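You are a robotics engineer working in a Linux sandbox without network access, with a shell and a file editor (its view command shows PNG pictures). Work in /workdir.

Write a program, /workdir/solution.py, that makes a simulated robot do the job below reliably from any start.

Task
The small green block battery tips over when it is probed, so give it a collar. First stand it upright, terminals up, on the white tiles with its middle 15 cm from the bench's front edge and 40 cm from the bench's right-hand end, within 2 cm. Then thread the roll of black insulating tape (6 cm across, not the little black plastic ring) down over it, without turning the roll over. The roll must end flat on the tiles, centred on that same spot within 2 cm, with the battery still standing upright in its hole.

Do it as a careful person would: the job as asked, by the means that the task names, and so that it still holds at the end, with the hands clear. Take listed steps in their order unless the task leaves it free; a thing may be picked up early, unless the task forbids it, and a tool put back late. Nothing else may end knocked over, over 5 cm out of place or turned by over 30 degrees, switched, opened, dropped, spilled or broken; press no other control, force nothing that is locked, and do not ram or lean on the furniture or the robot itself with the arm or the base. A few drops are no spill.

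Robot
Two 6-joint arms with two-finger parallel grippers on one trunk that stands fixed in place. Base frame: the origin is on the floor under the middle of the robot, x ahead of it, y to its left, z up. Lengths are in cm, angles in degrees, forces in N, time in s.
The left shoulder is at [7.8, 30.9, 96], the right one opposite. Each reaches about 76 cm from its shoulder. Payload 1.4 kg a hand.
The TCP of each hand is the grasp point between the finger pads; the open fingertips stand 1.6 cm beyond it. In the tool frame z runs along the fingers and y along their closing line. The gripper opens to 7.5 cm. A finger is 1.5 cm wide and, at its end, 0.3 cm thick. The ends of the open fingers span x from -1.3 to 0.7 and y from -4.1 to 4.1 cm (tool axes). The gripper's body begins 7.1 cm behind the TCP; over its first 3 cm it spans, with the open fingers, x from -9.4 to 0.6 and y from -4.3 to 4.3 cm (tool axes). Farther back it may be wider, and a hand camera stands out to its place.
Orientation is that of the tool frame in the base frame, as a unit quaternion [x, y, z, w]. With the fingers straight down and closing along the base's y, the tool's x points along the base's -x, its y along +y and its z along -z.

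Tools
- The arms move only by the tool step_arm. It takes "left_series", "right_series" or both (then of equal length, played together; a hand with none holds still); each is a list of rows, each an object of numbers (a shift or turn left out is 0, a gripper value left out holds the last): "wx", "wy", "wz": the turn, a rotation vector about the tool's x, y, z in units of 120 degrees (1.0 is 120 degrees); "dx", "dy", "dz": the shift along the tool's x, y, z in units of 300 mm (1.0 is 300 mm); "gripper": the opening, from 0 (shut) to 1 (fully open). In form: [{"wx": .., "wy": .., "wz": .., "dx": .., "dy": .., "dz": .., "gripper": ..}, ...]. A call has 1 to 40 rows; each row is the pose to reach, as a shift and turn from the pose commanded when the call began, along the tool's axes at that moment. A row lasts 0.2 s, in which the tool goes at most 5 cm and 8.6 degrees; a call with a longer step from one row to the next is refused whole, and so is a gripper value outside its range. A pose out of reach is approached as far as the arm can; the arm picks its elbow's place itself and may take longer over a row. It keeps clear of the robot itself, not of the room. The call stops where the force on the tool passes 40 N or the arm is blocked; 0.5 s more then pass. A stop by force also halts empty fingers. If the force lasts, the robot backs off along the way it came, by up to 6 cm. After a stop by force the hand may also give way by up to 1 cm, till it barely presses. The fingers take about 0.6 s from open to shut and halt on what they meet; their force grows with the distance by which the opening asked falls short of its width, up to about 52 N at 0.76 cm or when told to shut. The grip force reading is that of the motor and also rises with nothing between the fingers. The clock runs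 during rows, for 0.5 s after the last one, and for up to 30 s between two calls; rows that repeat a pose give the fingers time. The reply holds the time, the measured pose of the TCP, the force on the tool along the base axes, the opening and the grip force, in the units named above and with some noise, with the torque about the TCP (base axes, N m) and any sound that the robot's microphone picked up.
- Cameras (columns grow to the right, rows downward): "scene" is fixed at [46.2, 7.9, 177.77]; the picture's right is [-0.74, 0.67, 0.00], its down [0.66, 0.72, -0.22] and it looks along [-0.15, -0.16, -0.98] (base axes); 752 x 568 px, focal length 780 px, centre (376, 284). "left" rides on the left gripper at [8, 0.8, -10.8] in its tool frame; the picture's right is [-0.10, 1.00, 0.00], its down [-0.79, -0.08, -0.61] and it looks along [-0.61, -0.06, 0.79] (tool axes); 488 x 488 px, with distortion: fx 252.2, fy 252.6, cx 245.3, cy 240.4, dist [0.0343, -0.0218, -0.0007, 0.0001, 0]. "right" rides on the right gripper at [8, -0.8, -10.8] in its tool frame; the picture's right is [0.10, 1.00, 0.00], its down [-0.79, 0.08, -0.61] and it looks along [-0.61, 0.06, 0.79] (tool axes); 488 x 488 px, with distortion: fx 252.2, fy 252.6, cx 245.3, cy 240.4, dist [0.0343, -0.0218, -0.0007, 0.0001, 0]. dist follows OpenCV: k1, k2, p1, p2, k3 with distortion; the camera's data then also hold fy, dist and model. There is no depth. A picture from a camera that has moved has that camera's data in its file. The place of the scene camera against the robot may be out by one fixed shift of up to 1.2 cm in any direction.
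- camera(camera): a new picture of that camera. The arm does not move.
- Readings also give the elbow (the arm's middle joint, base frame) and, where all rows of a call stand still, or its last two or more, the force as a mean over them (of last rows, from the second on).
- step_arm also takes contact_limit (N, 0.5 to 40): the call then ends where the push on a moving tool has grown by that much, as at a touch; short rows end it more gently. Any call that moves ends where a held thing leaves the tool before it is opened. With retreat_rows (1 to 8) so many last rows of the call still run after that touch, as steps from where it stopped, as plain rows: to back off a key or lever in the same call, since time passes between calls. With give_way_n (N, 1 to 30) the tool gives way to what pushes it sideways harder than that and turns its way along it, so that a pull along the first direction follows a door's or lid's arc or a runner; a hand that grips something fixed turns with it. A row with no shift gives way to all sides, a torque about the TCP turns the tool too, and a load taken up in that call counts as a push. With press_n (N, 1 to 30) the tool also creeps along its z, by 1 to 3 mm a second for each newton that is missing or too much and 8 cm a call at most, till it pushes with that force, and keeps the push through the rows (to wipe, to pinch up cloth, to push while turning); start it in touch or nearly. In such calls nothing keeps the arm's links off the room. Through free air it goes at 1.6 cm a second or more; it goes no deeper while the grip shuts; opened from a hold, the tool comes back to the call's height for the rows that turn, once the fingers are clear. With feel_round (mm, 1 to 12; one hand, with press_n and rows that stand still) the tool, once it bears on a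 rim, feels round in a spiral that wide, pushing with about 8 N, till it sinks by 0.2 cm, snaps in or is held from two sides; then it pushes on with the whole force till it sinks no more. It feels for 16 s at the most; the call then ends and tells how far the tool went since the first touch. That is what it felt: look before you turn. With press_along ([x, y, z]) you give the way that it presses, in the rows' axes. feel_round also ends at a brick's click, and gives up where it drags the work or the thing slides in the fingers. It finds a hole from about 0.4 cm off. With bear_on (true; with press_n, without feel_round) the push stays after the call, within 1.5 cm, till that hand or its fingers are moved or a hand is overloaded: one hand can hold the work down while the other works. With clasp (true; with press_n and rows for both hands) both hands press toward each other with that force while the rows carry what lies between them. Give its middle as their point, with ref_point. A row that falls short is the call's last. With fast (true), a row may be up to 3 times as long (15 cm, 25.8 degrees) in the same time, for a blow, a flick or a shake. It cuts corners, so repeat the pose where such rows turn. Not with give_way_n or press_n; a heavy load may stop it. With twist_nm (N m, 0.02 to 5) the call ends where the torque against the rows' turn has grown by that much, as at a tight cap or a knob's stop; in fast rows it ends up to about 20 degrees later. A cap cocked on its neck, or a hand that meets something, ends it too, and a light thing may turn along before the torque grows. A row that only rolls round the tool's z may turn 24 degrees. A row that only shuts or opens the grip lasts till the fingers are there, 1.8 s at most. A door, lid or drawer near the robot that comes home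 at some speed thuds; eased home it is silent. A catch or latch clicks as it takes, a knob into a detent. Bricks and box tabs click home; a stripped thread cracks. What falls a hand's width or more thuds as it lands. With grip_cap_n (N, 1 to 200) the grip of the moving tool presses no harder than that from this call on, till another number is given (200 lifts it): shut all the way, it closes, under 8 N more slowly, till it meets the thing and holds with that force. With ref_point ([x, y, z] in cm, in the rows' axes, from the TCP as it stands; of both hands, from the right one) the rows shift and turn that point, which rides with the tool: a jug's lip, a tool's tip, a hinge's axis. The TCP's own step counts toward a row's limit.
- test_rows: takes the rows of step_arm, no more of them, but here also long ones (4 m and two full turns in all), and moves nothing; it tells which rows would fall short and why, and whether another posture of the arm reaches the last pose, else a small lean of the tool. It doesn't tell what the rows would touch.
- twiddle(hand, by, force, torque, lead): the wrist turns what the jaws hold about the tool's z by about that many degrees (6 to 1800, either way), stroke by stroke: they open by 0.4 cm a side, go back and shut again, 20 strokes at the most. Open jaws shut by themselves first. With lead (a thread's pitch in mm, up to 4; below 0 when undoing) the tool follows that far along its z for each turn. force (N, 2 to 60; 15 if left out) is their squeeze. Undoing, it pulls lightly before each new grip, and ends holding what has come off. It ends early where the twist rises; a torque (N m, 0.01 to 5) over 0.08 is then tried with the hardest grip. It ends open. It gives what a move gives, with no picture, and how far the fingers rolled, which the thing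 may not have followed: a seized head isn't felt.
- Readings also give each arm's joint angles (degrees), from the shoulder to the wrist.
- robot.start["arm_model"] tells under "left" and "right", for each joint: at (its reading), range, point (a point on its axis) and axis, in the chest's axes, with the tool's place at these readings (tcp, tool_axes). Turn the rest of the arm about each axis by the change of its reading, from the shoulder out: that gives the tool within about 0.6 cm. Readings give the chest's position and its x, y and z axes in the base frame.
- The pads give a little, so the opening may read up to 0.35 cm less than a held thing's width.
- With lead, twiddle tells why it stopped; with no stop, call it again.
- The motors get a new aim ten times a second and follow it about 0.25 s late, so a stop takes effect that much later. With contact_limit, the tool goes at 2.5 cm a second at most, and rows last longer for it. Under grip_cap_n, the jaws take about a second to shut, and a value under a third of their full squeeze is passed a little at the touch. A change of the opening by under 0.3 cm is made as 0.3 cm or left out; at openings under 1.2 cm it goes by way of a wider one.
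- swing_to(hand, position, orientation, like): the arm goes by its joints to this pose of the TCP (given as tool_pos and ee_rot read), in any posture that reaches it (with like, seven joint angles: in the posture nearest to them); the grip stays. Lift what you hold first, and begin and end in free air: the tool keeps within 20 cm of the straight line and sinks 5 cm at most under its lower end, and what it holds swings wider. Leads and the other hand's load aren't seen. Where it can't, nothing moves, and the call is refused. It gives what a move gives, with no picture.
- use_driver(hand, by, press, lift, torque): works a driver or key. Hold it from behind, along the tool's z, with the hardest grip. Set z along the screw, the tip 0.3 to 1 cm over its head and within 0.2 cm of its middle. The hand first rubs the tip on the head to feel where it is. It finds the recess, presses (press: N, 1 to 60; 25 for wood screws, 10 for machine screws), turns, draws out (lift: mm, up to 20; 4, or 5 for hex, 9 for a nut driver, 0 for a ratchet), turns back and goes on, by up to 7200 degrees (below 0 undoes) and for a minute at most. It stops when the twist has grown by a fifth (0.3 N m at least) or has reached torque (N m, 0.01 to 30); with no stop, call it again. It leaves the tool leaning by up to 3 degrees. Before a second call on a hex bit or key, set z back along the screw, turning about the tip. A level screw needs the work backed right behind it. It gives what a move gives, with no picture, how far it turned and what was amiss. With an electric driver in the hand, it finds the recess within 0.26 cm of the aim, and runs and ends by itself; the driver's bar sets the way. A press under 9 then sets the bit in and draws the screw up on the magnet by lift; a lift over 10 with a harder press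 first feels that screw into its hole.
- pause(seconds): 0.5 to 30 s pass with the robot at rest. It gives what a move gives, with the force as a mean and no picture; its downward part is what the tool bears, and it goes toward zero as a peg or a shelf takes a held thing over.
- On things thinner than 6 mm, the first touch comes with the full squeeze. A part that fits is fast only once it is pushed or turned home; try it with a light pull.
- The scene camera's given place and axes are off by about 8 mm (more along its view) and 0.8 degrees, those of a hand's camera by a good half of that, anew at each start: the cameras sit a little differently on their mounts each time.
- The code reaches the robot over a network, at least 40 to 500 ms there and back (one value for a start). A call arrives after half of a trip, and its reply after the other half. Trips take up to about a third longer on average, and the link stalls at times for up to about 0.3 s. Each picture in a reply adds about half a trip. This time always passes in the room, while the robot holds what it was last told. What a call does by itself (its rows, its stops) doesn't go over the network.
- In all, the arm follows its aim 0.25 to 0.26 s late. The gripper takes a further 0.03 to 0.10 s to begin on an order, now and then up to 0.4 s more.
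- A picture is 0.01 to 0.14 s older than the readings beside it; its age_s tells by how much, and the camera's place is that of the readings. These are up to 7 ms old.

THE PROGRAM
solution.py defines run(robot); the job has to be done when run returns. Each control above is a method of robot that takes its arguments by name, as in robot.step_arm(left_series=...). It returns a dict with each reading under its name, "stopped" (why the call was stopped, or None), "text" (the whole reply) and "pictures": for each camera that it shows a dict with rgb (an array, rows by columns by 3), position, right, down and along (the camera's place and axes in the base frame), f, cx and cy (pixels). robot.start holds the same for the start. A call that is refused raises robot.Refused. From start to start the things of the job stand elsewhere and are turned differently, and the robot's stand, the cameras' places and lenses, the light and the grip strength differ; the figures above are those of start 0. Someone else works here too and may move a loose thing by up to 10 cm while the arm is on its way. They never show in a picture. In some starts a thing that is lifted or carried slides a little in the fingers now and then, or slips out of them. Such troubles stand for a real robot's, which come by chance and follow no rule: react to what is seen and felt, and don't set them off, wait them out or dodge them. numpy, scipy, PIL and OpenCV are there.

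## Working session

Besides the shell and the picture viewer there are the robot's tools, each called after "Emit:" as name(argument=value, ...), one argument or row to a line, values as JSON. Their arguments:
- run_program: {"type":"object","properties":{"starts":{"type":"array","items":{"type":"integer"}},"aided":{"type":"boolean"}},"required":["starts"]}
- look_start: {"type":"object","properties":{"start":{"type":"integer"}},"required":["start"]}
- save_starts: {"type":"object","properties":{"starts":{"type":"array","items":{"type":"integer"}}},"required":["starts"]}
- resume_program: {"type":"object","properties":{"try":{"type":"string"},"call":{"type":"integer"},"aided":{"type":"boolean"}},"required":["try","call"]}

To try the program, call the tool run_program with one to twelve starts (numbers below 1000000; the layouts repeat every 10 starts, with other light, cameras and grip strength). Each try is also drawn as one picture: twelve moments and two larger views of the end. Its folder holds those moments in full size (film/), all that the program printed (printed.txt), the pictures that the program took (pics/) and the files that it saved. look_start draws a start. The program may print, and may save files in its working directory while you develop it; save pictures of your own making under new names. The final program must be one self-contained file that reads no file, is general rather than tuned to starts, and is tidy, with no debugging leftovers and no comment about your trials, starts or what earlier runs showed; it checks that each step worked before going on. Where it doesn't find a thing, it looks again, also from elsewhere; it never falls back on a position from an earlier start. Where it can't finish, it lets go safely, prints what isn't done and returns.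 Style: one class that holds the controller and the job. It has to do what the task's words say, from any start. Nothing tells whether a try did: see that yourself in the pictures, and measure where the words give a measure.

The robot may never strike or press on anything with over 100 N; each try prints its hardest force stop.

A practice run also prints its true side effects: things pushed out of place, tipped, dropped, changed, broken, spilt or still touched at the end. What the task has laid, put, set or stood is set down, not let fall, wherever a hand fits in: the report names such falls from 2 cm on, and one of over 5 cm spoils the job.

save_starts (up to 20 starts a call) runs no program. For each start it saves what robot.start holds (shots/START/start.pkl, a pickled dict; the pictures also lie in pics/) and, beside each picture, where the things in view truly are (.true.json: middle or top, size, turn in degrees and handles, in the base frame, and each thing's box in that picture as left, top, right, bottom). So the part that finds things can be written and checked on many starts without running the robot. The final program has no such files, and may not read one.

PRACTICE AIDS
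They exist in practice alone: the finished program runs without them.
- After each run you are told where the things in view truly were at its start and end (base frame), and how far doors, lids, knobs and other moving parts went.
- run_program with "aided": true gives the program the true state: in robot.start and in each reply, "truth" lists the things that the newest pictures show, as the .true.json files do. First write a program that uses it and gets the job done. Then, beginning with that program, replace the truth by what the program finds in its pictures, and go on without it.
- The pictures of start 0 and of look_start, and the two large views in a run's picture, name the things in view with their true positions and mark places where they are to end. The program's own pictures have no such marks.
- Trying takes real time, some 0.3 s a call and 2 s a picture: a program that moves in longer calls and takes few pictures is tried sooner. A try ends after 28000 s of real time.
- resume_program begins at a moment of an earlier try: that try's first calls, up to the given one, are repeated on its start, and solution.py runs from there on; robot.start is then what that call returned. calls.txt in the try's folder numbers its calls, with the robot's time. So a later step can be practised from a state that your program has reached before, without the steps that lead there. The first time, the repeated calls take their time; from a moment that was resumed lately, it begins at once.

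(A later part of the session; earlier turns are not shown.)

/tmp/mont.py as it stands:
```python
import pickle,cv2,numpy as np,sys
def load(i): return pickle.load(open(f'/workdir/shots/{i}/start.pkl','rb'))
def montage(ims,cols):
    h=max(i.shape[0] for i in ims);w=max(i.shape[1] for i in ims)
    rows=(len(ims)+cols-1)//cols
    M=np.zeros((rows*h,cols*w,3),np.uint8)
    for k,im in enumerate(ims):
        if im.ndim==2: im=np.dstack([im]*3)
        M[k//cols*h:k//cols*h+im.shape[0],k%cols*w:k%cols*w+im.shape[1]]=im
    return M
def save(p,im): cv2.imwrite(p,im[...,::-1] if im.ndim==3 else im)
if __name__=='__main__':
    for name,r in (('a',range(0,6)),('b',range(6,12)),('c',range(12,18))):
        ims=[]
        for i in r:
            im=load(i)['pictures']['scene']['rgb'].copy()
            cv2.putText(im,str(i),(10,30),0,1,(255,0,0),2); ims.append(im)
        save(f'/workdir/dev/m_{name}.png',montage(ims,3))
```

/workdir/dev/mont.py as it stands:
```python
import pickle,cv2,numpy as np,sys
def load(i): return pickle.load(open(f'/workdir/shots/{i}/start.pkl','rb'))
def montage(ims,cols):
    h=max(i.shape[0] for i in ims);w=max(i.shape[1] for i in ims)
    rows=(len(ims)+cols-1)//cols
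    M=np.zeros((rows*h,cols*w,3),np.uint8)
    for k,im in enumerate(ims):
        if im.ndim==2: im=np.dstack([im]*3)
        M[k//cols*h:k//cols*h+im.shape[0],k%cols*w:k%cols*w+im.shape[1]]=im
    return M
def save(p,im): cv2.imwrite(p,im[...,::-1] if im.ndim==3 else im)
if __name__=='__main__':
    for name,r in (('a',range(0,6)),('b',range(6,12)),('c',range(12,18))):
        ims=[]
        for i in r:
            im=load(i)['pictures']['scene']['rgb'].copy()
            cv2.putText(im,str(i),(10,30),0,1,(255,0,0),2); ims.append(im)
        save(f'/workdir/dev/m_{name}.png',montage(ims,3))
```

```bash
cd /workdir; sed -n 900,1430p solution.py
```

```text
    def thread(self, hand):
        """Bring the roll over the battery, and lower it by stages, centring it anew at each."""
        def battery_foot():
            if not self.is_on_spot():
                raise RuntimeError("the battery no longer stands on its spot")
            return placed(self.battery.pose, -BATTERY_HALF * UP)

        def goal_at(height, short=0.0):
            centred = self.placing_pose(self.roll, hand.load, UP, battery_foot(), heading, 0)
            return shifted(centred, yawed(heading) @ [-short, 0, height])

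        def centre_at(height, tolerance, short=0.0):
            for _ in range(4):
                self.settle(hand, goal_at(height, short), 0.7 * tolerance, 0.2, pace=0.3)
                self.look(hand)
                miss = difference(hand.pose, goal_at(height, short))
                if np.hypot(*miss[3:5]) < tolerance and abs(miss[5]) < 0.3:
                    return

        heading = self.best_placing(hand, UP, battery_foot(), threading=True).heading
        top = 2 * BATTERY_HALF[2]
        self.carry(hand, goal_at(top + 1.3))
        self.look(hand)
        centre_at(top + 1.2, 0.25)
        for short in AIMS_SHORT:
            centre_at(top + 0.4, 0.09, short)
            self.glide(hand, [goal_at(top - 0.8, short)], 0.3)
            self.look(hand)
            underside = placed(hand.pose @ hand.load, circle(ROLL_RADIUS, -ROLL_HALF_HEIGHT))
            if underside[:, 2].max() - self.bench.height < top - 0.17:
                break
        else:
            raise RuntimeError("the roll does not go over the battery")
        for height in (top - 2.0, 1.2):
            centre_at(height, 0.17)
        self.glide(hand, [goal_at(-0.12)], 0.3)
        self.release(hand)
        self.look(hand, must_see=self.battery)

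    def release(self, hand):
        """Make sure that the load is down, open the fingers, rise and look at the result."""
        thing = hand.held
        for _ in range(3):
            self.look(hand)
            height = min(self.height(thing, hand.pose @ hand.load), self.tip_height(hand.pose))
            if height < 0.15:
                break
            self.glide(hand, [shifted(hand.pose, -UP * (height + 0.12))], 0.3)
        thing.pose = rested(thing, hand.pose @ hand.load, self.bench.height)
        hand.held = None
        self.set_gap(hand, hand.gap + 0.5, self.opening(thing, hand.load))
        self.rise(hand)
        self.look(hand, must_see=thing)

    def let_go(self):
        """Set down whatever a hand still holds, and bring low hands up."""
        for hand in self.hands.values():
            if hand.held:
                try:
                    self.put(hand, upper_axis(hand.pose @ hand.load), self.free_place(hand.held, hand.pose[:3, 3]))
                except self.setbacks as setback:
                    print(f"Setback: {setback}.")
            if hand.held:
                self.release(hand)
            if self.spot is not None and self.tip_height(hand.pose) < HOVER_HEIGHT - 2:
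                self.set_gap(hand, min(hand.gap + 0.5, FULL_OPENING), min(hand.gap + 2, FULL_OPENING))
                self.rise(hand)
                self.look(hand)

    # ------------------------------------------------------------ planning

    def posts(self, thing=None):
        """The clutter on the bench, and this thing, as posts (x, y, top, radius)."""
        cells = self.cells[::2, ::2][self.clutter[::2, ::2]]
        posts = np.c_[cells[:, :2], np.full((len(cells), 2), [self.bench.height + 1.2, 0.3])]
        if thing and thing.pose is not None:
            return np.vstack([posts, posts_of(thing)])
        if thing is self.battery and thing.last is not None:    # it may have fallen any way
            return np.vstack([posts, [*thing.last[:2, 3], self.bench.height + 4.9, 5.0]])
        return posts

    def roomy_spot(self):
        """The spot, or a place within its tolerance if something lies where the roll is to go."""
        posts = self.posts()
        places = self.spot + np.vstack([np.zeros(3), circle(0.45, 0, 8), circle(0.9, 0, 12)])
        return max(places, key=lambda place: min(room_at(place, posts), ROLL_RADIUS + 0.8)
                   - 0.2 * apart(place, self.spot))

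    def free_place(self, thing, near=None):
        """A clear place to set a thing down: near a given one, or else where both hands reach well."""
        posts = self.posts(self.other(thing))
        near = np.array([self.bench.corner[0] + 6, 0]) if near is None else near
        places = [np.array([self.bench.corner[0] + x, y, self.bench.height])
                  for x in range(6, 22, 2) for y in range(-24, 25, 2)]
        keep_off = 10 if thing is self.roll else 0
        return min(places, key=lambda place: apart(place, near) - 8 * min(room_at(place, posts), 6.5)
                   - 8 * min(apart(place, self.spot), keep_off))

    def opening(self, thing, load):
        return min(width(thing, load) + 2.6, FULL_OPENING)

    def grips(self, thing):
        """Poses of the tool round the thing, with their heading."""
        level = rested(thing, thing.pose, self.bench.height)
        centre, tips = level[:3, 3], 0.4
        leans = (5, 12, 20, 28, 36, 44) if level[2, 2] > 0.7 else (-46, -38, -30, 5, 20, 36, 44, 50)
        if thing is self.roll and abs(level[2, 2]) > 0.7:
            headings = range(-135, 136, 15)
        elif thing is self.roll:
            headings, centre, tips = bearing(level[:3, 2]) + np.array([0, 180]), placed(level, 0.4 * UP), 2.1
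        elif abs(level[2, 2]) > 0.7:
            headings, tips = bearing(level[:3, 0]) + np.array([0, 90, 180, 270]), 1.6
        else:
            headings, centre = bearing(level[:3, 2]) + np.array([0, 90, 180, 270]), placed(level, 0.6 * UP)
        for heading, lean in itertools.product(headings, leans):
            pose = tool_pose(np.zeros(3), heading, lean)
            pose = shifted(pose, np.r_[(centre - placed(pose, PAD))[:2], tips - self.tip_height(pose)])
            yield thing.pose @ np.linalg.inv(level) @ pose, (heading + 180) % 360 - 180

    def placing_pose(self, thing, load, up, place, heading, slant):
        """The tool's pose that has its load on the bench at this place, with this one of its axes up."""
        axis = load[:3, :3] @ up
        side = np.eye(3)[1] - axis[1] * axis
        side /= np.linalg.norm(side)
        pose = make_pose(yawed(heading) @ turn([0, np.radians(slant), 0]) @ [np.cross(side, axis), side, axis], 0)
        height = min(self.height(thing, pose @ load), self.tip_height(pose))
        return shifted(pose, np.r_[place[:2] - (pose @ load)[:2, 3], -height])

    def rating(self, hand, pose, gap, posts):
        """How well a hand can take up a pose at the bench and rise from it; None if it can't."""
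        balls = hand_balls(gap)
        over_bench = min((placed(pose, balls[:, :3])[:, 2] - balls[:, 3])[balls[:, 2] < -2]) - self.bench.height
        room = min(clearance(pose, balls, posts), over_bench + 0.3)
        if room < 0.2 or self.tip_height(pose) < -0.01:
            return None
        joints, ease = true_inverse(hand, pose)
        if ease < 4:
            return None
        joints, ease_above = true_inverse(hand, shifted(pose, UP * (HOVER_HEIGHT - self.tip_height(pose))), joints)
        if ease_above < 0:
            return None
        lean = 180 - tilt(pose[:3, 2])
        return (min(room, 2) + min(ease, ease_above + 3, 20) / 10 - abs(lean - 20) / 25
                - (np.degrees(joints[4]) - 90) ** 2 / 4000)

    def placings(self, hand, thing, load, up, place, threading, known):
        """The ways in which a hand can set a load down at a place; `known` keeps their ratings."""
        posts = self.posts(None if threading else self.other(thing))
        slants = (0,) if threading else (0, -10, 10)
        for heading, slant in itertools.product(range(-135, 136, 15), slants):
            pose = self.placing_pose(thing, load, up, place, heading, slant)
            key = (hand.name, *pose.round(1).ravel())
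            if key not in known:
                known[key] = self.rating(hand, pose, self.opening(thing, load), posts)
            if known[key] is not None and self.height(thing, pose @ load) < 0.5:
                outward = (pose @ load)[0, 2]    # a thing on its side is best stood up with its top towards the robot
                yield SimpleNamespace(heading=heading, slant=slant, rating=known[key] - abs(slant) / 5 - 2 * outward)

    def best_placing(self, hand, up, place, threading=False):
        heading = bearing(hand.pose[:3, 1] @ yawed(90))
        placings = [placing for placing in self.placings(hand, hand.held, hand.load, up, place, threading, {})
                    if abs(placing.heading - heading) < 165]
        if not placings:
            raise RuntimeError(f"the {hand.held.name} can't be set down there as it is held")
        return max(placings, key=lambda placing: placing.rating - abs(placing.heading - heading) / 300)

    def plan(self, thing, up, place, threading):
        """The best hand and grip for moving a thing to a place, or None."""
        plans, known = [], {}
        posts = self.posts(self.other(thing))
        for hand, (grip, heading) in itertools.product(self.hands.values(), self.grips(thing)):
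            load = np.linalg.inv(grip) @ thing.pose
            rating = self.rating(hand, grip, self.opening(thing, load), posts)
            if rating is None or abs(load[1, :3] @ up) > 0.5:
                continue
            for placing in self.placings(hand, thing, load, up, place, threading, known):
                swivel = abs(placing.heading - heading)
                if swivel < 150:
                    plans.append(SimpleNamespace(hand=hand, grip=grip, rating=rating + placing.rating - swivel / 300))
        return max(plans, key=lambda plan: plan.rating, default=None)

    # ------------------------------------------------------------ seeing

    def photograph(self, hand, picture=None):
        view = make_view(picture or self.robot.camera(camera=hand.name)["pictures"][hand.name])
        view.hand, view.gap, view.joints = hand, hand.gap, hand.joints
        view.lines = straight_lines(view)
        return view

    def locate(self, view):
        """Match a view to the joints, and correct what is known of its arm's errors by that."""
        hand = view.hand
        if hand.covariance is None:
            hand.error = np.zeros(12)
            hand.covariance = np.diag(np.r_[np.radians([0.7, 0.7, 0.7, 2, 2, 2]), spread(1.5, 0.5)] ** 2)
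        else:
            moved = np.degrees(abs(view.joints - hand.last_seen).max())
            drift = np.r_[0.6 * JOINT_PLAY, spread(0.1 + 0.008 * moved, 0.035 + 0.004 * moved)]
            hand.covariance += np.diag(drift ** 2)
        hand.last_seen = view.joints
        slopes = error_slopes(hand.arm, view.joints)
        tool = true_pose(hand, view.joints)
        view.pose = tool @ hand.mount
        before = slopes @ hand.covariance @ slopes.T
        change, after, count = match_joints(view, self.bench, tool[:3, 3], before)
        for slack in (np.diag(spread(2, 0.6) ** 2), np.diag(spread(4, 2) ** 2)):
            if count < 4:
                retry = match_joints(view, self.bench, tool[:3, 3], before + slack, squaring_turn(view))
                if retry[2] >= max(4, count + 2) or retry[2] >= count + 3:
                    change, after, count = retry
                    hand.covariance[6:, 6:] += slack
                    before = before + slack
        tool = nudged(tool, change)
        gain = hand.covariance @ slopes.T @ np.linalg.inv(before)
        hand.error = hand.error + gain @ (difference(forward(hand.arm, view.joints)[0], tool) - slopes @ hand.error)
        hand.covariance = hand.covariance - gain @ (before - after) @ gain.T
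        hand.pose = true_pose(hand, hand.joints)
        view.pose, view.joint_count = tool @ hand.mount, count
        view.free = beside_fingers(seen_from(view, hand.mount), view.gap)

    def find_bench(self, offset):
        """Look round until the bench's front edge and right-hand end are seen, then find the things."""
        views = list(self.first_views)
        for count, (name, place) in enumerate(LOOKOUTS):
            if self.look_out(self.hands[name], place + offset):
                views.insert(0, self.photograph(self.hands[name]))
                if count >= 3 and self.measure_bench(views):
                    break
        else:
            raise RuntimeError("the corner of the bench is not to be seen")
        self.spot = np.r_[self.bench.corner + [SPOT_FROM_FRONT, SPOT_FROM_END], self.bench.height]
        x, y = np.meshgrid(np.arange(0.5, 32, 0.25), np.arange(0.5, 90, 0.25))
        self.cells = np.stack([x, y, 0 * x], axis=-1) + np.r_[self.bench.corner, self.bench.height]
        self.clutter = np.zeros(x.shape, bool)
        views = [view for view in views if view.joint_count >= 3]
        for thing in (self.battery, self.roll):
            self.search(thing, views)
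        for view in reversed(views):
            self.map_clutter(view)

    def measure_bench(self, views):
        """Find the cameras' mounts, the tiles and the bench's corner; true if two views agree on its end."""
        for hand in self.hands.values():
            mount = true_mount([view for view in views if view.hand is hand], hand.stated_mount)
            if mount is None:
                return False
            hand.mount = mount
        for view in views:
            tool = forward(view.hand.arm, view.joints)[0]
            view.pose = tool @ view.hand.mount
            view.pose = pivoted(view.pose, tool[:3, 3], np.r_[squaring_turn(view), 0, 0, 0])
        self.bench = tile_grid(views)
        for axis in (0, 1, 0, 1):
            for hand in self.hands.values():
                hand.covariance = None
            for view in views:
                self.locate(view)
            located = [view for view in views if view.joint_count >= 3]
            edge = bench_edge(located, self.bench, axis)
            if edge is None:
                return False
            self.bench.corner[axis] = edge
        ends = [bench_edge([view], self.bench, 1) for view in views if view.joint_count >= 2]
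        return sum(end is not None and abs(end - edge) < 0.6 for end in ends) >= 2

    def find_things(self, offset):
        """Look for a thing whose place is not known: where it last was, then from the lookouts."""
        for thing in (self.battery, self.roll):
            lookouts = LOOKOUTS if thing.last is None else sorted(
                LOOKOUTS + [(name, thing.last[:2, 3]) for name in HANDS],
                key=lambda lookout: apart(np.array(lookout[1]), thing.last[:2, 3])
                + 0.1 * apart(self.hands[lookout[0]].arm.points[0], thing.last[:2, 3]))
            views = []
            for name, place in lookouts:
                if thing.pose is None and self.look_out(self.hands[name], place + offset):
                    views = [self.look(self.hands[name])] + views[:2]
                    if thing.pose is None and len(views) > 1:
                        self.search(thing, views)
            if thing.pose is None:
                raise RuntimeError(f"the {thing.name} is not to be seen")

    def look(self, hand, must_see=None):
        """Take a picture with a hand, and bring up to date all that it shows."""
        view = self.photograph(hand)
        self.locate(view)
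        if hand.held:
            self.measure_load(hand, view)
            view.free = without(view, hand.held, hand.pose @ hand.load)
        for thing in (self.battery, self.roll):
            if thing.pose is not None:
                self.watch(thing, view, thing is must_see)
            if thing.pose is None and thing is not hand.held:
                self.search(thing, [view])
        if self.battery.pose is None and not hand.held and self.is_upright(self.roll):
            pose, agreement = battery_in_hole(view, self.roll.pose)
            if agreement > 0.65:
                self.battery.pose = pose
        self.map_clutter(view)
        return view

    def forget(self, thing):
        thing.last, thing.pose = thing.pose, None

    def fit_resting(self, thing, views, guess, swivel):
        looks_round = thing is self.roll and abs(guess[2, 2]) > 0.7
        doubt = spread([0.3, 0.3, 0.01 if looks_round else swivel], [1, 1, 0.04])
        return fit(thing.parts, views, rested(thing, guess, self.bench.height), doubt)

    def watch(self, thing, view, must_see):
        """Refine a thing's pose from a view, or forget it if the view shows that it has gone."""
        if self.is_resting(thing):
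            result = self.fit_resting(thing, [view], thing.pose, 3)
        else:
            result = fit(thing.parts, [view], thing.pose, spread(4, 0.4))
        if result.support > 0.4 and result.conflict < 0.1:
            thing.pose = result.pose
            self.note_terminals(thing, [view] if result.support > 0.7 else [])
        elif must_see or all(each.conflict > max(0.2, 0.6 * each.support)
                             for each in (result, fit(thing.parts, [view], thing.pose, spread(1, 1), (2,)))):
            self.forget(thing)

    def search(self, thing, views):
        """Try the thing's outline, in each way that it can lie, on all patches of its colour."""
        ways = [np.eye(3), turn([np.pi / 2, 0, 0]), turn([0, np.pi / 2, 0])]
        if thing is self.roll:
            attitudes, patch, sizes = ways[:1], ROLL_HALF_HEIGHT * UP, (2.5, 7.5)
            if thing.tumbled or self.has_fallen(thing):
                attitudes += [yawed(yaw) @ ways[1] for yaw in range(0, 360, 30)]
        else:
            attitudes = [yawed(yaw) @ way for way in ways for yaw in (0, 45, 90, 135)]
            patch, sizes = np.zeros(3), (1.5, 8.5)
        results, tried = [], []
        for view in views:
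            sights, angles = colour_patches(view, thing)
            places = on_level(view.pose, sights, self.bench.height + 2 * ROLL_HALF_HEIGHT)
            for sight, angle, place in zip(sights, angles, places):
                size = angle * (place - view.pose[:3, 3]) @ view.pose[:3, 2]
                inside = place[:2] - self.bench.corner
                if (not (sizes[0] < size < sizes[1] and -1 < inside[0] < 33 and -1 < inside[1] < 100)
                        or any(apart(place, other) < 1 for other in tried)):
                    continue
                tried.append(place)
                showing = [other for other in views
                           if other is view or sample(other.free, project(other, place[None, None]))[0, 0] > 0.5]
                for axes in attitudes:
                    guess = rested(thing, make_pose(axes, place), self.bench.height)
                    guess[:3, 3] = on_level(view.pose, sight[None], placed(guess, patch)[2])[0] - axes @ patch
                    results.append(self.fit_resting(thing, showing, guess, 20))
        best = max(results, key=lambda result: result.merit, default=None)
        if best and best.merit > 0.45:
            thing.pose, thing.evidence = best.pose, 0.0
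            self.note_terminals(thing, best.views)
            if thing is self.roll and thing.last is not None:
                self.note_tumble()
            patches = cv2.connectedComponents(self.clutter.astype(np.uint8))[1]    # it may have been taken for clutter
            under = np.linalg.norm(self.cells[..., :2] - best.pose[:2, 3], axis=-1) < ROLL_RADIUS
            self.clutter &= ~np.isin(patches, patches[under])

    def note_terminals(self, thing, views):
        """Keep the battery's z axis pointing to the end at which its terminals are seen."""
        if thing is self.battery:
            thing.evidence += sum(terminal_evidence(view, thing.pose) for view in views)
            if thing.evidence < 0:
                thing.pose, thing.evidence = thing.pose @ END_FOR_END, -thing.evidence

    def note_tumble(self):
        """Keep the roll's z axis pointing to its top. Its faces look alike, so this goes by where it is found again."""
        roll, fallen = self.roll, self.has_fallen(self.roll)
        top, place = roll.last[:3, 2], roll.pose[:3, 3]
        if abs(top @ roll.pose[:3, 2]) < 0.35:    # onto its edge or off it: it tips the way that it goes
            way = place - (self.spot if fallen else roll.last[:3, 3])
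            top, roll.tumbled = np.cross(np.cross(UP, way), top), True
        elif fallen and apart(place, roll.last[:3, 3]) > 5:    # it gets that far only by a somersault
            top, roll.tumbled = -top, True
        if top @ roll.pose[:3, 2] < 0:
            roll.pose = roll.pose @ END_FOR_END

    def measure_load(self, hand, view):
        """Find anew how the load sits between the fingers, where it may have slid or turned."""
        parts, camera, other = hand.held.parts, seen_from(view, hand.mount), self.other(hand.held)
        if other.pose is not None and apart(other.pose[:3, 3], hand.pose[:3, 3]) > 3.5:
            camera.free = without(view, other, other.pose)
        doubt = spread([1, 2.5, 1], [0.4, 0.1, 0.4])
        best = fit(parts, [camera], hand.load, doubt, (6, 4, 3, 2, 2))
        for pitches in ((0,), (-12, 12, -24, 24)):    # a turn is hard to see, and is assumed only if no slide fits
            if best.support > 0.45 and best.conflict < 0.03:
                break
            for pitch, drop in itertools.product(pitches, (0, 0.6, 1.2, 1.8, 2.4)):
                slide = np.r_[0, np.radians(pitch), 0, -drop * hand.pose[2, :3]]
                result = fit(parts, [camera], nudged(hand.load, slide), doubt)
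                result.merit -= 0.08 + abs(pitch) / 60
                best = max(best, result, key=lambda result: result.merit)
        if best.merit > 0.2:
            hand.load = best.pose

    def map_clutter(self, view):
        """Note where the view shows something other than tiles, battery and roll."""
        for thing in (self.battery, self.roll):
            if thing.pose is not None:
                view = seen_from(view, view.pose, free=without(view, thing, thing.pose))
        pixels = project(view, self.cells)
        offsets = self.cells - view.pose[:3, 3]
        seen = ((sample(view.free, pixels) > 0.99) & (offsets @ view.pose[:3, 2] > 3)
                & (np.linalg.norm(offsets, axis=-1) < -2.2 * offsets[..., 2]))
        dark = (sample(view.image, pixels).min(axis=-1) < 0.38) & seen
        dark = cv2.morphologyEx(dark.astype(np.uint8), cv2.MORPH_OPEN, np.ones((3, 3), np.uint8)) > 0
        self.clutter = np.where(seen, dark, self.clutter)

    # ------------------------------------------------------------ moving

    def check(self, hand, reply):
        """Take in the reply to a move, and make sure that nothing went amiss in it."""
        for name, each in self.hands.items():
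            motors = read_joints(each.arm, reply, name)
            each.joints = np.clip(each.joints, motors - JOINT_PLAY, motors + JOINT_PLAY)
            each.pose, each.gap = true_pose(each, each.joints), reply[f"{name}_finger_gap"]
        if reply["stopped"]:
            hand.aim = read_joints(hand.arm, reply, hand.name)
        if hand.held and (hand.gap < 0.55 * width(hand.held, hand.load) or "left the tool" in str(reply["stopped"])):
            thing, hand.held = hand.held, None
            thing.last = hand.pose @ hand.load
            raise RuntimeError(f"the {thing.name} has slipped out of the fingers")
        if reply["stopped"]:
            raise RuntimeError(f"the {hand.name} arm was stopped: {reply['stopped']}")

    def set_gap(self, hand, *gaps, **options):
        rows = [{"gripper": float(gap / FULL_OPENING)} for gap in gaps for _ in range(2)]
        self.check(hand, self.robot.step_arm(**{f"{hand.name}_series": rows}, **options))

    def swing(self, hand, pose):
        """Go to a pose well above the bench, by the joints, and wait till the arm has stopped swaying."""
        joints = np.clip(true_inverse(hand, pose)[0], *(hand.arm.limits + [0.03, -0.03]).T)
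        command = forward(hand.arm, joints)[0]
        like = np.zeros(7)
        like[hand.arm.moving] = np.degrees(joints)
        reply = self.robot.swing_to(hand=hand.name, position=command[:3, 3].tolist(), like=like.tolist(),
                                    orientation=Rotation.from_matrix(command[:3, :3]).as_quat().tolist())
        hand.aim, hand.parked = joints, False
        self.check(hand, reply)
        self.check(hand, self.robot.pause(seconds=SWAY_TIME))

    def glide(self, hand, goals, pace):
        """Move along straight lines, by `pace` a row, each joint led by as much as it lags.

        Returns the way that each joint last went (0 up, 1 down, -1 not at all) and by how much it missed.
        """
        poses = in_steps(hand.pose, goals, pace, 3 * pace)
        last_step = difference(poses[-1], ([hand.pose] + poses)[-2])
        poses[-1:] = [nudged(poses[-1], share * last_step) for share in (0.5, 0.2, 0, 0, 0)]
        joints = anchor = hand.joints
        lead, ways, aims = hand.aim - joints, np.full(6, -1), []
        for pose in poses:
            previous = joints
            joints, margin = true_inverse(hand, pose, joints)
            if margin < -0.8:
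                raise RuntimeError(f"the way is out of the {hand.name} arm's reach")
            going = abs(joints - anchor) > np.radians(0.06)
            ways, anchor = np.where(going, joints < anchor, ways), np.where(going, joints, anchor)
            slack = np.where(ways < 0, 0, hand.lag[ways, range(6)] - lead)
            count = int(abs(slack).max() / np.radians(0.4))
            aims += [previous + lead + slack * (step + 1) / count for step in range(count)]
            lead = lead + slack
            aims.append(joints + lead)
        for first in range(0, len(aims), 40):
            origin, rows = np.linalg.inv(forward(hand.arm, hand.aim)[0]), []
            for aim in aims[first:first + 40]:
                step = difference(np.eye(4), origin @ forward(hand.arm, aim)[0])
                rows.append(dict(zip(ROW_KEYS, (step / ROW_UNITS).tolist())))
            reply = self.robot.step_arm(**{f"{hand.name}_series": rows})
            hand.aim = aim
            self.check(hand, reply)
        return ways, joints - hand.joints

    def settle(self, hand, goal, level, upright, pace=0.8):
        """Glide to a goal until it is met within these tolerances, and learn from the misses how the joints lag."""
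        for _ in range(4):
            if np.all(abs(difference(hand.pose, goal)) < spread(1.2, [level, level, upright])):
                return
            ways, misses = self.glide(hand, [goal], pace)
            for joint in np.nonzero(ways >= 0)[0]:
                hand.lag[ways[joint], joint] += 0.5 * np.clip(misses[joint], -0.01, 0.01)

    def carry(self, hand, goal):
        """Take the load to just above a goal, low over the bench and well over what stands in the way."""
        load = placed(hand.load, solid(hand.held))[::3]
        balls = np.vstack([hand_balls(hand.gap), np.c_[load, np.full(len(load), 0.7)]])
        posts = self.posts(self.other(hand.held))
        poses = [hand.pose] + in_steps(hand.pose, [goal], 1.0, 4)
        for index, pose in enumerate(poses):
            pose = shifted(pose, UP * (CARRY_HEIGHT - self.height(hand.held, pose @ hand.load)))
            while clearance(pose, balls, posts) < 1.0:
                pose = shifted(pose, UP * 0.2)
            poses[index] = pose
        places = np.array([pose[:3, 3] for pose in poses])
        heights = (places[:, 2] - 1.5 * np.linalg.norm(places[:, None, :2] - places[:, :2], axis=2)).max(axis=1)
        heights[-1] = max(heights[-1], goal[2, 3])
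        self.glide(hand, [shifted(pose, UP * (height - pose[2, 3])) for pose, height in zip(poses, heights)], 1.6)

    def rise(self, hand):
        """Go straight up, as far as the arm reaches, and open the fingers wide."""
        goal = shifted(hand.pose, UP * (HOVER_HEIGHT - self.tip_height(hand.pose)))
        self.glide(hand, [true_pose(hand, true_inverse(hand, goal, hand.joints)[0])], 1.0)
        self.set_gap(hand, FULL_OPENING)

    def park(self, hand):
        if not hand.parked:
            shoulder = hand.arm.points[0]
            self.swing(hand, tool_pose([shoulder[0] + 22, 1.2 * shoulder[1], 100], 0, 0))
            hand.parked = True

    def look_out(self, hand, place):
        """Bring a hand's camera where it sees a place from as high and as steeply as the arm allows."""
        heading = bearing(np.subtract(place, hand.arm.points[0, :2]))
        for lean, height in itertools.product((0, 10, 20, 30), (100, 97)):
            pose = tool_pose([0, 0, height], heading, lean)
            seen = on_level(pose @ hand.mount, np.array([[0, -0.43, 1]]), height - 19)[0]
            pose = shifted(pose, np.r_[place - seen[:2], 0])
            if inverse(hand.arm, pose)[1] > 3:
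                if apart(pose[:3, 3], self.partner(hand).pose[:3, 3]) < 28:
                    self.park(self.partner(hand))
                self.swing(hand, pose)
                return True
        return False


def run(robot):
    CollarJob(robot).run()
```

Emit:
run_program(
  starts=[1320,1321,1322,1323,1324,1325,1326,1327,1328,1329],
  aided=false,
)

```text
start 1320: the program ran to its end; ended at 178 s after 76 calls; force stops 0; side effects: none; picture: runs/035_start1320/film.png
truly, at the start (base frame, cm): green block battery middle [45.4, 1.9, 82.0], turned 59.0 degrees; tiled bench top [83.8, 35.5, 79.6], turned -90.0 degrees; insulating tape middle [43.2, -19.6, 80.5], turned -95.0 degrees; black plastic ring middle [56.6, 7.4, 80.0], turned -90.0 degrees; black test lead middle [68.8, -20.8, 79.9]
truly, at the end (base frame, cm): green block battery middle [54.6, 1.0, 82.0], turned 58.0 degrees; tiled bench top [83.8, 35.5, 79.6], turned -90.0 degrees; insulating tape middle [54.6, 1.1, 80.5], turned -100.0 degrees
truly, parts that move: multimeter range dial turns from -120 (shut) to 80 (open) degrees: 0 at the start, 0 to 0 on the way, 0 at the end; multimeter zero knob turns from -90 (shut) to 90 (open) degrees: -60 at the start, -60 to -60 on the way, -60 at the end
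Done: the battery stands on its spot, with the roll flat around it.

start 1321: the program ran to its end; ended at 161 s after 75 calls; force stops 0; side effects: none; picture: runs/035_start1321/film.png
truly, at the start (base frame, cm): green block battery middle [43.3, 22.8, 82.0], turned -79.0 degrees; tiled bench top [78.8, 30.5, 79.6], turned -90.0 degrees; insulating tape middle [56.6, 4.9, 80.5], turned 99.0 degrees; black plastic ring middle [51.6, 29.6, 80.0], turned -90.0 degrees; black test probe middle [63.3, 5.1, 80.2], turned 91.0 degrees
truly, at the end (base frame, cm): green block battery middle [49.9, -4.1, 82.0], turned -119.0 degrees; tiled bench top [78.8, 30.5, 79.6], turned -90.0 degrees; insulating tape middle [49.9, -4.2, 80.5], turned 99.0 degrees; black plastic ring middle [51.6, 29.6, 80.0], turned -90.0 degrees; black test lead middle [63.8, -25.8, 79.9]; blue test lead middle [66.5, -26.3, 79.9]
truly, parts that move: multimeter range dial turns from -120 (shut) to 80 (open) degrees: 0 at the start, 0 to 0 on the way, 0 at the end; multimeter zero knob turns from -90 (shut) to 90 (open) degrees: -60 at the start, -60 to -60 on the way, -60 at the end
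Done: the battery stands on its spot, with the roll flat around it.

start 1322: the program ran to its end; ended at 249 s after 123 calls; force stops 0; side effects: none; picture: runs/035_start1322/film.png
truly, at the start (base frame, cm): green block battery middle [40.5, 6.6, 82.0], turned -177.0 degrees; tiled bench top [73.8, 25.5, 79.6], turned -90.0 degrees; insulating tape middle [34.3, -8.2, 80.5], turned -59.0 degrees; black plastic ring middle [40.4, 12.0, 80.0], turned -90.0 degrees; black test probe middle [58.3, 0.1, 80.2], turned 91.0 degrees; red test probe middle [61.9, -1.4, 80.2], turned 87.0 degrees; black test lead middle [58.8, -30.8, 79.9]; soldering iron cord middle [62.3, 45.3, 80.5]; blue test lead middle [61.5, -31.3, 79.9]; blue rag middle [67.9, 43.0, 81.0], its own corners [[71.0, 49.2, 79.7], [79.5, 37.4, 81.7], [69.2, 40.5, 83.4], [57.6, 53.6, 80.0]], 27% lying open
truly, at the end (base frame, cm): green block battery middle [44.8, -9.2, 82.0], turned 179.0 degrees; tiled bench top [73.8, 25.5, 79.6], turned -90.0 degrees; insulating tape middle [44.9, -9.2, 80.5], turned -58.0 degrees; black plastic ring middle [40.4, 12.0, 80.0], turned -90.0 degrees; black test lead middle [58.8, -30.8, 79.9]; blue test lead middle [61.5, -31.3, 79.9]; soldering iron cord middle [62.3, 45.3, 80.5]; blue rag middle [67.9, 43.0, 81.0], its own corners [[71.0, 49.2, 79.7], [79.5, 37.4, 81.7], [69.2, 40.5, 83.4], [57.6, 53.6, 80.0]], 27% lying open
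truly, parts that move: multimeter range dial turns from -120 (shut) to 80 (open) degrees: 0 at the start, 0 to 0 on the way, 0 at the end; multimeter zero knob turns from -90 (shut) to 90 (open) degrees: -60 at the start, -60 to -60 on the way, -60 at the end
Setback: the battery slid in the fingers as it was lifted.
Setback: the roll of tape is no longer as it was.
Done: the battery stands on its spot, with the roll flat around it.

start 1323: the program ran to its end; ended at 162 s after 79 calls; force stops 0; side effects: none; picture: runs/035_start1323/film.png
truly, at the start (base frame, cm): green block battery middle [42.6, 25.2, 82.0], turned -49.0 degrees; tiled bench top [83.8, 35.5, 79.6], turned -90.0 degrees; insulating tape middle [53.0, -13.5, 80.5], turned 96.0 degrees; black plastic ring middle [49.8, 22.0, 80.0], turned -90.0 degrees; black test lead middle [68.8, -20.8, 79.9]
truly, at the end (base frame, cm): green block battery middle [54.8, 0.9, 82.0], turned -45.0 degrees; tiled bench top [83.8, 35.5, 79.6], turned -90.0 degrees; insulating tape middle [54.8, 0.9, 80.5], turned 96.0 degrees; black plastic ring middle [49.8, 22.0, 80.0], turned -90.0 degrees
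truly, parts that move: multimeter range dial turns from -120 (shut) to 80 (open) degrees: 0 at the start, 0 to 0 on the way, 0 at the end; multimeter zero knob turns from -90 (shut) to 90 (open) degrees: -60 at the start, -60 to -60 on the way, -60 at the end; desoldering pump plunger slides from 0 (shut) to 85 (open) mm: -0 at the start, -0 to -0 on the way, -0 at the end
Done: the battery stands on its spot, with the roll flat around it.

start 1324: the program ran to its end; ended at 162 s after 78 calls; force stops 0; side effects: none; picture: runs/035_start1324/film.png
truly, at the start (base frame, cm): green block battery middle [51.9, 15.5, 82.0], turned -53.0 degrees; tiled bench top [83.8, 25.5, 79.6], turned -90.0 degrees; insulating tape middle [46.6, -4.1, 80.5], turned -75.0 degrees; black plastic ring middle [56.6, 22.6, 80.0], turned -90.0 degrees; black test probe middle [68.3, 0.1, 80.2], turned 91.0 degrees
truly, at the end (base frame, cm): green block battery middle [54.7, -9.2, 82.0], turned -60.0 degrees; tiled bench top [83.8, 25.5, 79.6], turned -90.0 degrees; insulating tape middle [54.7, -9.3, 80.5], turned -75.0 degrees; black plastic ring middle [56.6, 22.6, 80.0], turned -90.0 degrees
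truly, parts that move: multimeter range dial turns from -120 (shut) to 80 (open) degrees: 0 at the start, 0 to 0 on the way, 0 at the end
Done: the battery stands on its spot, with the roll flat around it.

start 1325: the program ran to its end; ended at 151 s after 78 calls; force stops 0; side effects: none; picture: runs/035_start1325/film.png
truly, at the start (base frame, cm): green block battery middle [51.4, 10.5, 82.0], turned -84.0 degrees; tiled bench top [78.8, 25.5, 79.6], turned -90.0 degrees; insulating tape middle [45.2, 6.8, 80.5], turned 72.0 degrees; black plastic ring middle [51.6, 30.3, 80.0], turned -90.0 degrees; black test probe middle [63.3, 0.1, 80.2], turned 91.0 degrees; red test probe middle [66.9, -1.4, 80.2], turned 87.0 degrees; black test lead middle [63.8, -30.8, 79.9]
truly, at the end (base frame, cm): green block battery middle [49.7, -9.2, 82.0], turned -120.0 degrees; tiled bench top [78.8, 25.5, 79.6], turned -90.0 degrees; insulating tape middle [49.6, -9.1, 80.5], turned 73.0 degrees; black plastic ring middle [51.6, 30.3, 80.0], turned -90.0 degrees; black test lead middle [63.8, -30.8, 79.9]; blue test lead middle [66.5, -31.3, 79.9]; soldering iron cord middle [67.3, 45.3, 80.5]
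truly, parts that move: multimeter range dial turns from -120 (shut) to 80 (open) degrees: 0 at the start, 0 to 0 on the way, 0 at the end; multimeter zero knob turns from -90 (shut) to 90 (open) degrees: -60 at the start, -60 to -60 on the way, -60 at the end
Done: the battery stands on its spot, with the roll flat around it.

start 1326: the program ran to its end; ended at 151 s after 77 calls; force stops 0; side effects: none; picture: runs/035_start1326/film.png
truly, at the start (base frame, cm): green block battery middle [45.4, 27.3, 82.0], turned -85.0 degrees; tiled bench top [78.8, 30.5, 79.6], turned -90.0 degrees; insulating tape middle [41.7, 9.0, 80.5], turned 104.0 degrees; black plastic ring middle [51.6, 31.7, 80.0], turned -90.0 degrees; black test probe middle [63.3, 5.1, 80.2], turned 91.0 degrees; red test probe middle [66.9, 3.6, 80.2], turned 87.0 degrees
truly, at the end (base frame, cm): green block battery middle [49.5, -4.1, 82.0], turned -119.0 degrees; tiled bench top [78.8, 30.5, 79.6], turned -90.0 degrees; insulating tape middle [49.5, -4.1, 80.5], turned 105.0 degrees; black plastic ring middle [51.6, 31.7, 80.0], turned -90.0 degrees; black test lead middle [63.8, -25.8, 79.9]; blue test lead middle [66.5, -26.3, 79.9]
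truly, parts that move: multimeter zero knob turns from -90 (shut) to 90 (open) degrees: -60 at the start, -60 to -60 on the way, -60 at the end; multimeter range dial turns from -120 (shut) to 80 (open) degrees: 0 at the start, 0 to 0 on the way, 0 at the end
Done: the battery stands on its spot, with the roll flat around it.

start 1327: the program ran to its end; ended at 186 s after 87 calls; force stops 0; side effects: none; picture: runs/035_start1327/film.png
truly, at the start (base frame, cm): green block battery middle [56.0, 4.5, 82.0], turned 17.0 degrees; tiled bench top [78.8, 35.5, 79.6], turned -90.0 degrees; insulating tape middle [54.6, -11.6, 80.5], turned 153.0 degrees; black plastic ring middle [51.6, 16.0, 80.0], turned -90.0 degrees; black test lead middle [63.8, -20.8, 79.9]; blue test lead middle [66.5, -21.3, 79.9]; soldering iron cord middle [67.3, 55.3, 80.5]
truly, at the end (base frame, cm): green block battery middle [50.1, 0.9, 82.0], turned 45.0 degrees; tiled bench top [78.8, 35.5, 79.6], turned -90.0 degrees; insulating tape middle [50.2, 1.0, 80.5], turned 152.0 degrees; black plastic ring middle [51.6, 16.0, 80.0], turned -90.0 degrees; black test lead middle [63.8, -20.8, 79.9]
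truly, parts that move: multimeter range dial turns from -120 (shut) to 80 (open) degrees: 0 at the start, 0 to 0 on the way, 0 at the end; multimeter zero knob turns from -90 (shut) to 90 (open) degrees: -60 at the start, -60 to -60 on the way, -60 at the end; desoldering pump plunger slides from 0 (shut) to 85 (open) mm: -0 at the start, -0 to -0 on the way, -0 at the end
Setback: the roll of tape is no longer as it was.
Done: the battery stands on its spot, with the roll flat around it.

start 1328: the program ran to its end; ended at 154 s after 75 calls; force stops 0; side effects: none; picture: runs/035_start1328/film.png
truly, at the start (base frame, cm): green block battery middle [32.9, 2.8, 82.0], turned -7.0 degrees; insulating tape middle [39.6, -11.1, 80.5], turned 120.0 degrees; black plastic ring middle [51.4, 17.0, 80.0], turned -90.0 degrees; black test probe middle [58.3, 5.1, 80.2], turned 91.0 degrees; red test probe middle [61.9, 3.6, 80.2], turned 87.0 degrees; black test lead middle [58.8, -25.8, 79.9]
truly, at the end (base frame, cm): green block battery middle [44.7, -3.9, 82.0], turned -15.0 degrees; tiled bench top [73.8, 30.5, 79.6], turned -90.0 degrees; insulating tape middle [44.8, -3.8, 80.5], turned 120.0 degrees; black plastic ring middle [51.4, 17.0, 80.0], turned -90.0 degrees; black test lead middle [58.8, -25.8, 79.9]; blue test lead middle [61.5, -26.3, 79.9]; soldering iron cord middle [62.3, 50.3, 80.5]
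truly, parts that move: multimeter range dial turns from -120 (shut) to 80 (open) degrees: 0 at the start, 0 to 0 on the way, 0 at the end; multimeter zero knob turns from -90 (shut) to 90 (open) degrees: -60 at the start, -60 to -60 on the way, -60 at the end
Done: the battery stands on its spot, with the roll flat around it.

start 1329: the program ran to its end; ended at 191 s after 85 calls; force stops 0; side effects: none; picture: runs/035_start1329/film.png
truly, at the start (base frame, cm): green block battery middle [45.2, 32.5, 82.0], turned 127.0 degrees; insulating tape middle [44.2, 9.0, 80.5], turned 102.0 degrees; black plastic ring middle [51.6, 36.5, 80.0], turned -90.0 degrees; black test probe middle [63.3, 10.1, 80.2], turned 91.0 degrees; red test probe middle [66.9, 8.6, 80.2], turned 87.0 degrees; black test lead middle [63.8, -20.8, 79.9]
truly, at the end (base frame, cm): green block battery middle [49.7, 0.9, 82.0], turned 134.0 degrees; insulating tape middle [49.8, 0.9, 80.5], turned 105.0 degrees; black plastic ring middle [51.6, 36.5, 80.0], turned -90.0 degrees; black test lead middle [63.8, -20.8, 79.9]
truly, parts that move: multimeter range dial turns from -120 (shut) to 80 (open) degrees: 0 at the start, 0 to 0 on the way, 0 at the end; multimeter zero knob turns from -90 (shut) to 90 (open) degrees: -60 at the start, -60 to -60 on the way, -60 at the end
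Setback: the roll of tape is no longer as it was.
Done: the battery stands on its spot, with the roll flat around it.
```

```bash
cd /workdir/dev; cat ends.py; python ends.py 035; ls ../runs/035_start1322; cat ../runs/035_start1322/printed.txt
```

```text
# crops of the last hand picture of each try round the spot
import sys,glob,json
from mont import *
from PIL import Image
ims=[]
for d in sorted(sum([glob.glob(f'/workdir/runs/{p}_start*') for p in sys.argv[1:]],[])):
    f=sorted(x for x in glob.glob(d+'/pics/*.png') if 'scene' not in x)[-1]
    im=np.array(Image.open(f).convert('RGB'))[0:300,94:394].copy();cv2.putText(im,d.split('start')[-1],(5,25),0,.8,(255,0,255),2);ims.append(im)
save('m_a.png',montage(ims,6))
calls.txt
film
film.png
pics
printed.txt
solution.py
Setback: the battery slid in the fingers as it was lifted.
Setback: the roll of tape is no longer as it was.
Done: the battery stands on its spot, with the roll flat around it.
```

View /workdir/dev/m_a.png

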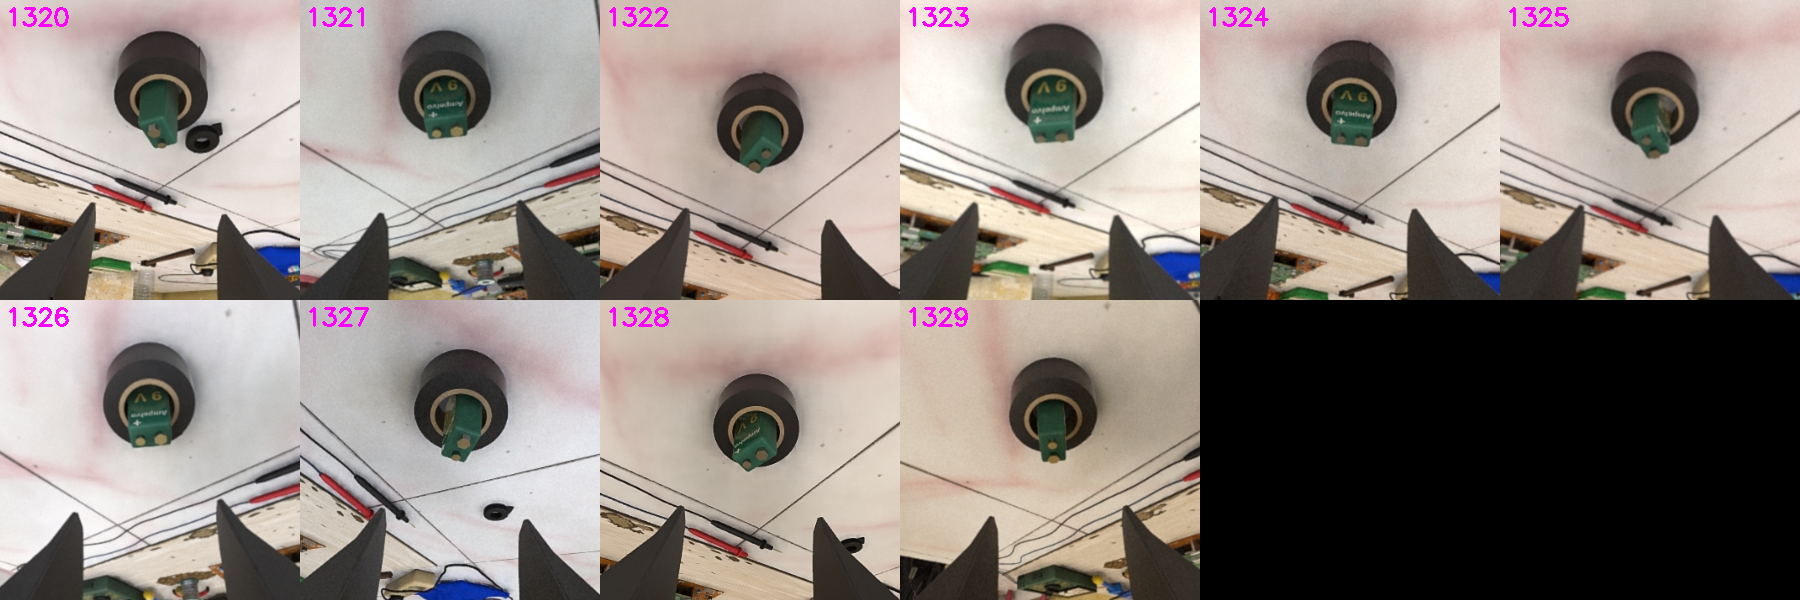

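View /workdir/runs/035_start1322/film.png

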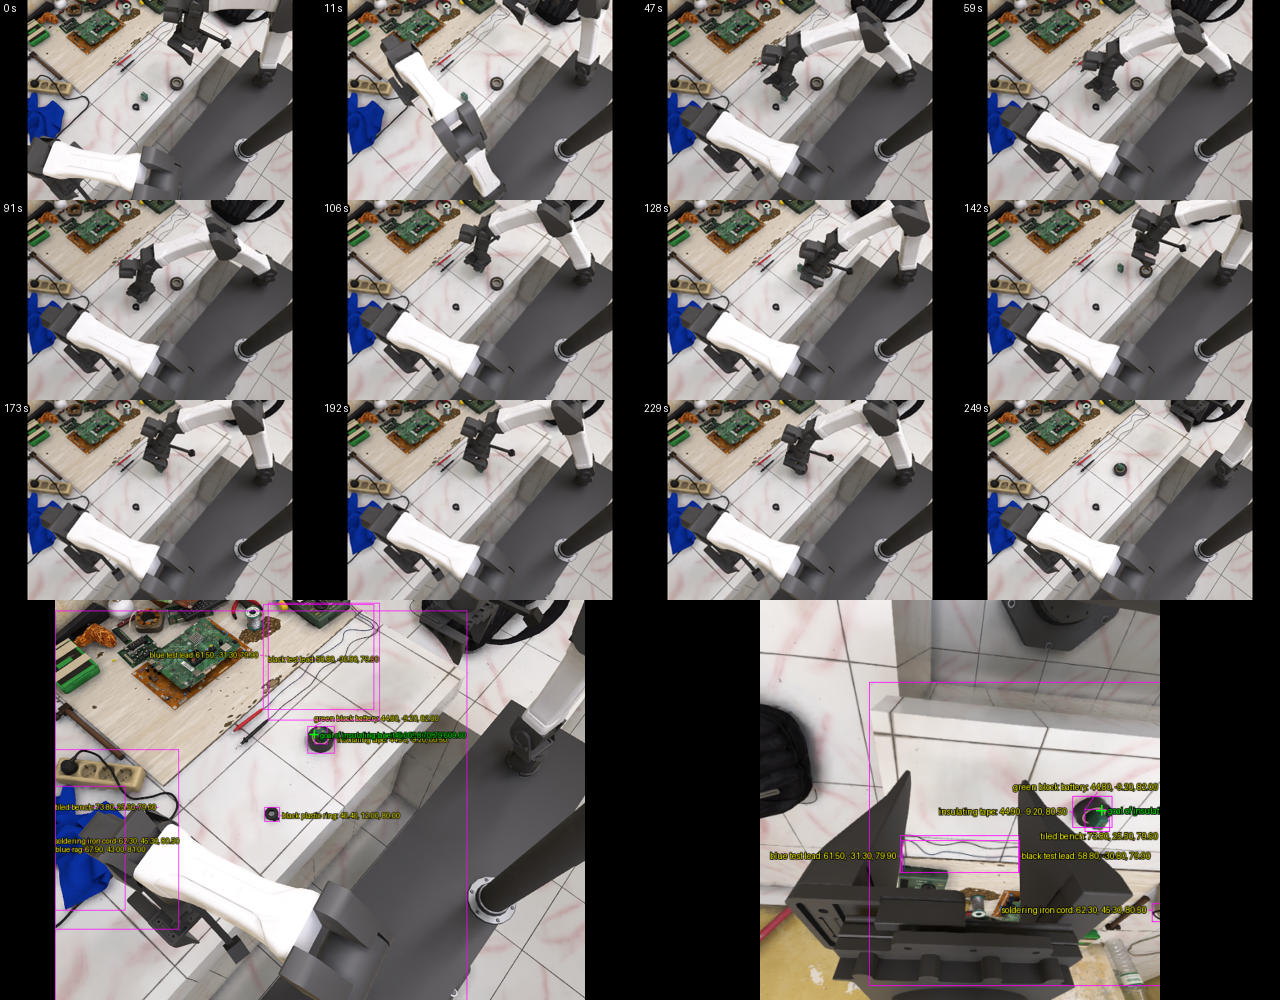

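```bash
cd /workdir/runs/035_start1322; cut -c1-150 calls.txt | sed -n 70,125p; ls pics | tail -30
```

```text
70 153.1 s step_arm
71 155.8 s step_arm
72 156.0 s camera
73 162.7 s step_arm
74 162.9 s camera
75 163.4 s camera
76 166.5 s step_arm
77 168.8 s step_arm
78 171.1 s step_arm
79 173.2 s step_arm
80 173.4 s camera
81 176.0 s step_arm
82 177.7 s step_arm
83 180.4 s step_arm
84 182.7 s step_arm
85 182.9 s camera
86 185.6 s step_arm
87 187.7 s step_arm
88 189.8 s step_arm
89 192.3 s step_arm
90 192.5 s camera
91 194.6 s step_arm
92 196.3 s step_arm
93 198.0 s step_arm
94 198.2 s camera
95 201.0 s step_arm
96 201.2 s camera
97 204.4 s step_arm
98 206.9 s step_arm
99 207.1 s camera
100 210.0 s step_arm
101 210.2 s camera
102 213.0 s step_arm
103 214.9 s step_arm
104 216.6 s step_arm
105 216.8 s camera
106 219.9 s step_arm
107 222.0 s step_arm
108 224.5 s step_arm
109 226.2 s step_arm
110 226.4 s camera
111 229.2 s step_arm
112 231.1 s step_arm
113 233.4 s step_arm
114 233.6 s camera
115 237.3 s step_arm
116 237.4 s camera
117 239.3 s step_arm
118 243.5 s step_arm
119 244.6 s step_arm
120 244.8 s camera
121 245.5 s camera
122 247.5 s swing_to
123 249.3 s pause
093_right.json
093_right.png
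094_right.json
094_right.png
100_right.json
100_right.png
106_right.json
106_right.png
112_right.json
112_right.png
116_right.json
116_right.png
118_right.json
118_right.png
122_right.json
122_right.png
124_right.json
124_right.png
129_right.json
129_right.png
134_right.json
134_right.png
139_right.json
139_right.png
141_right.json
141_right.png
146_right.json
146_right.png
147_right.json
147_right.png
```

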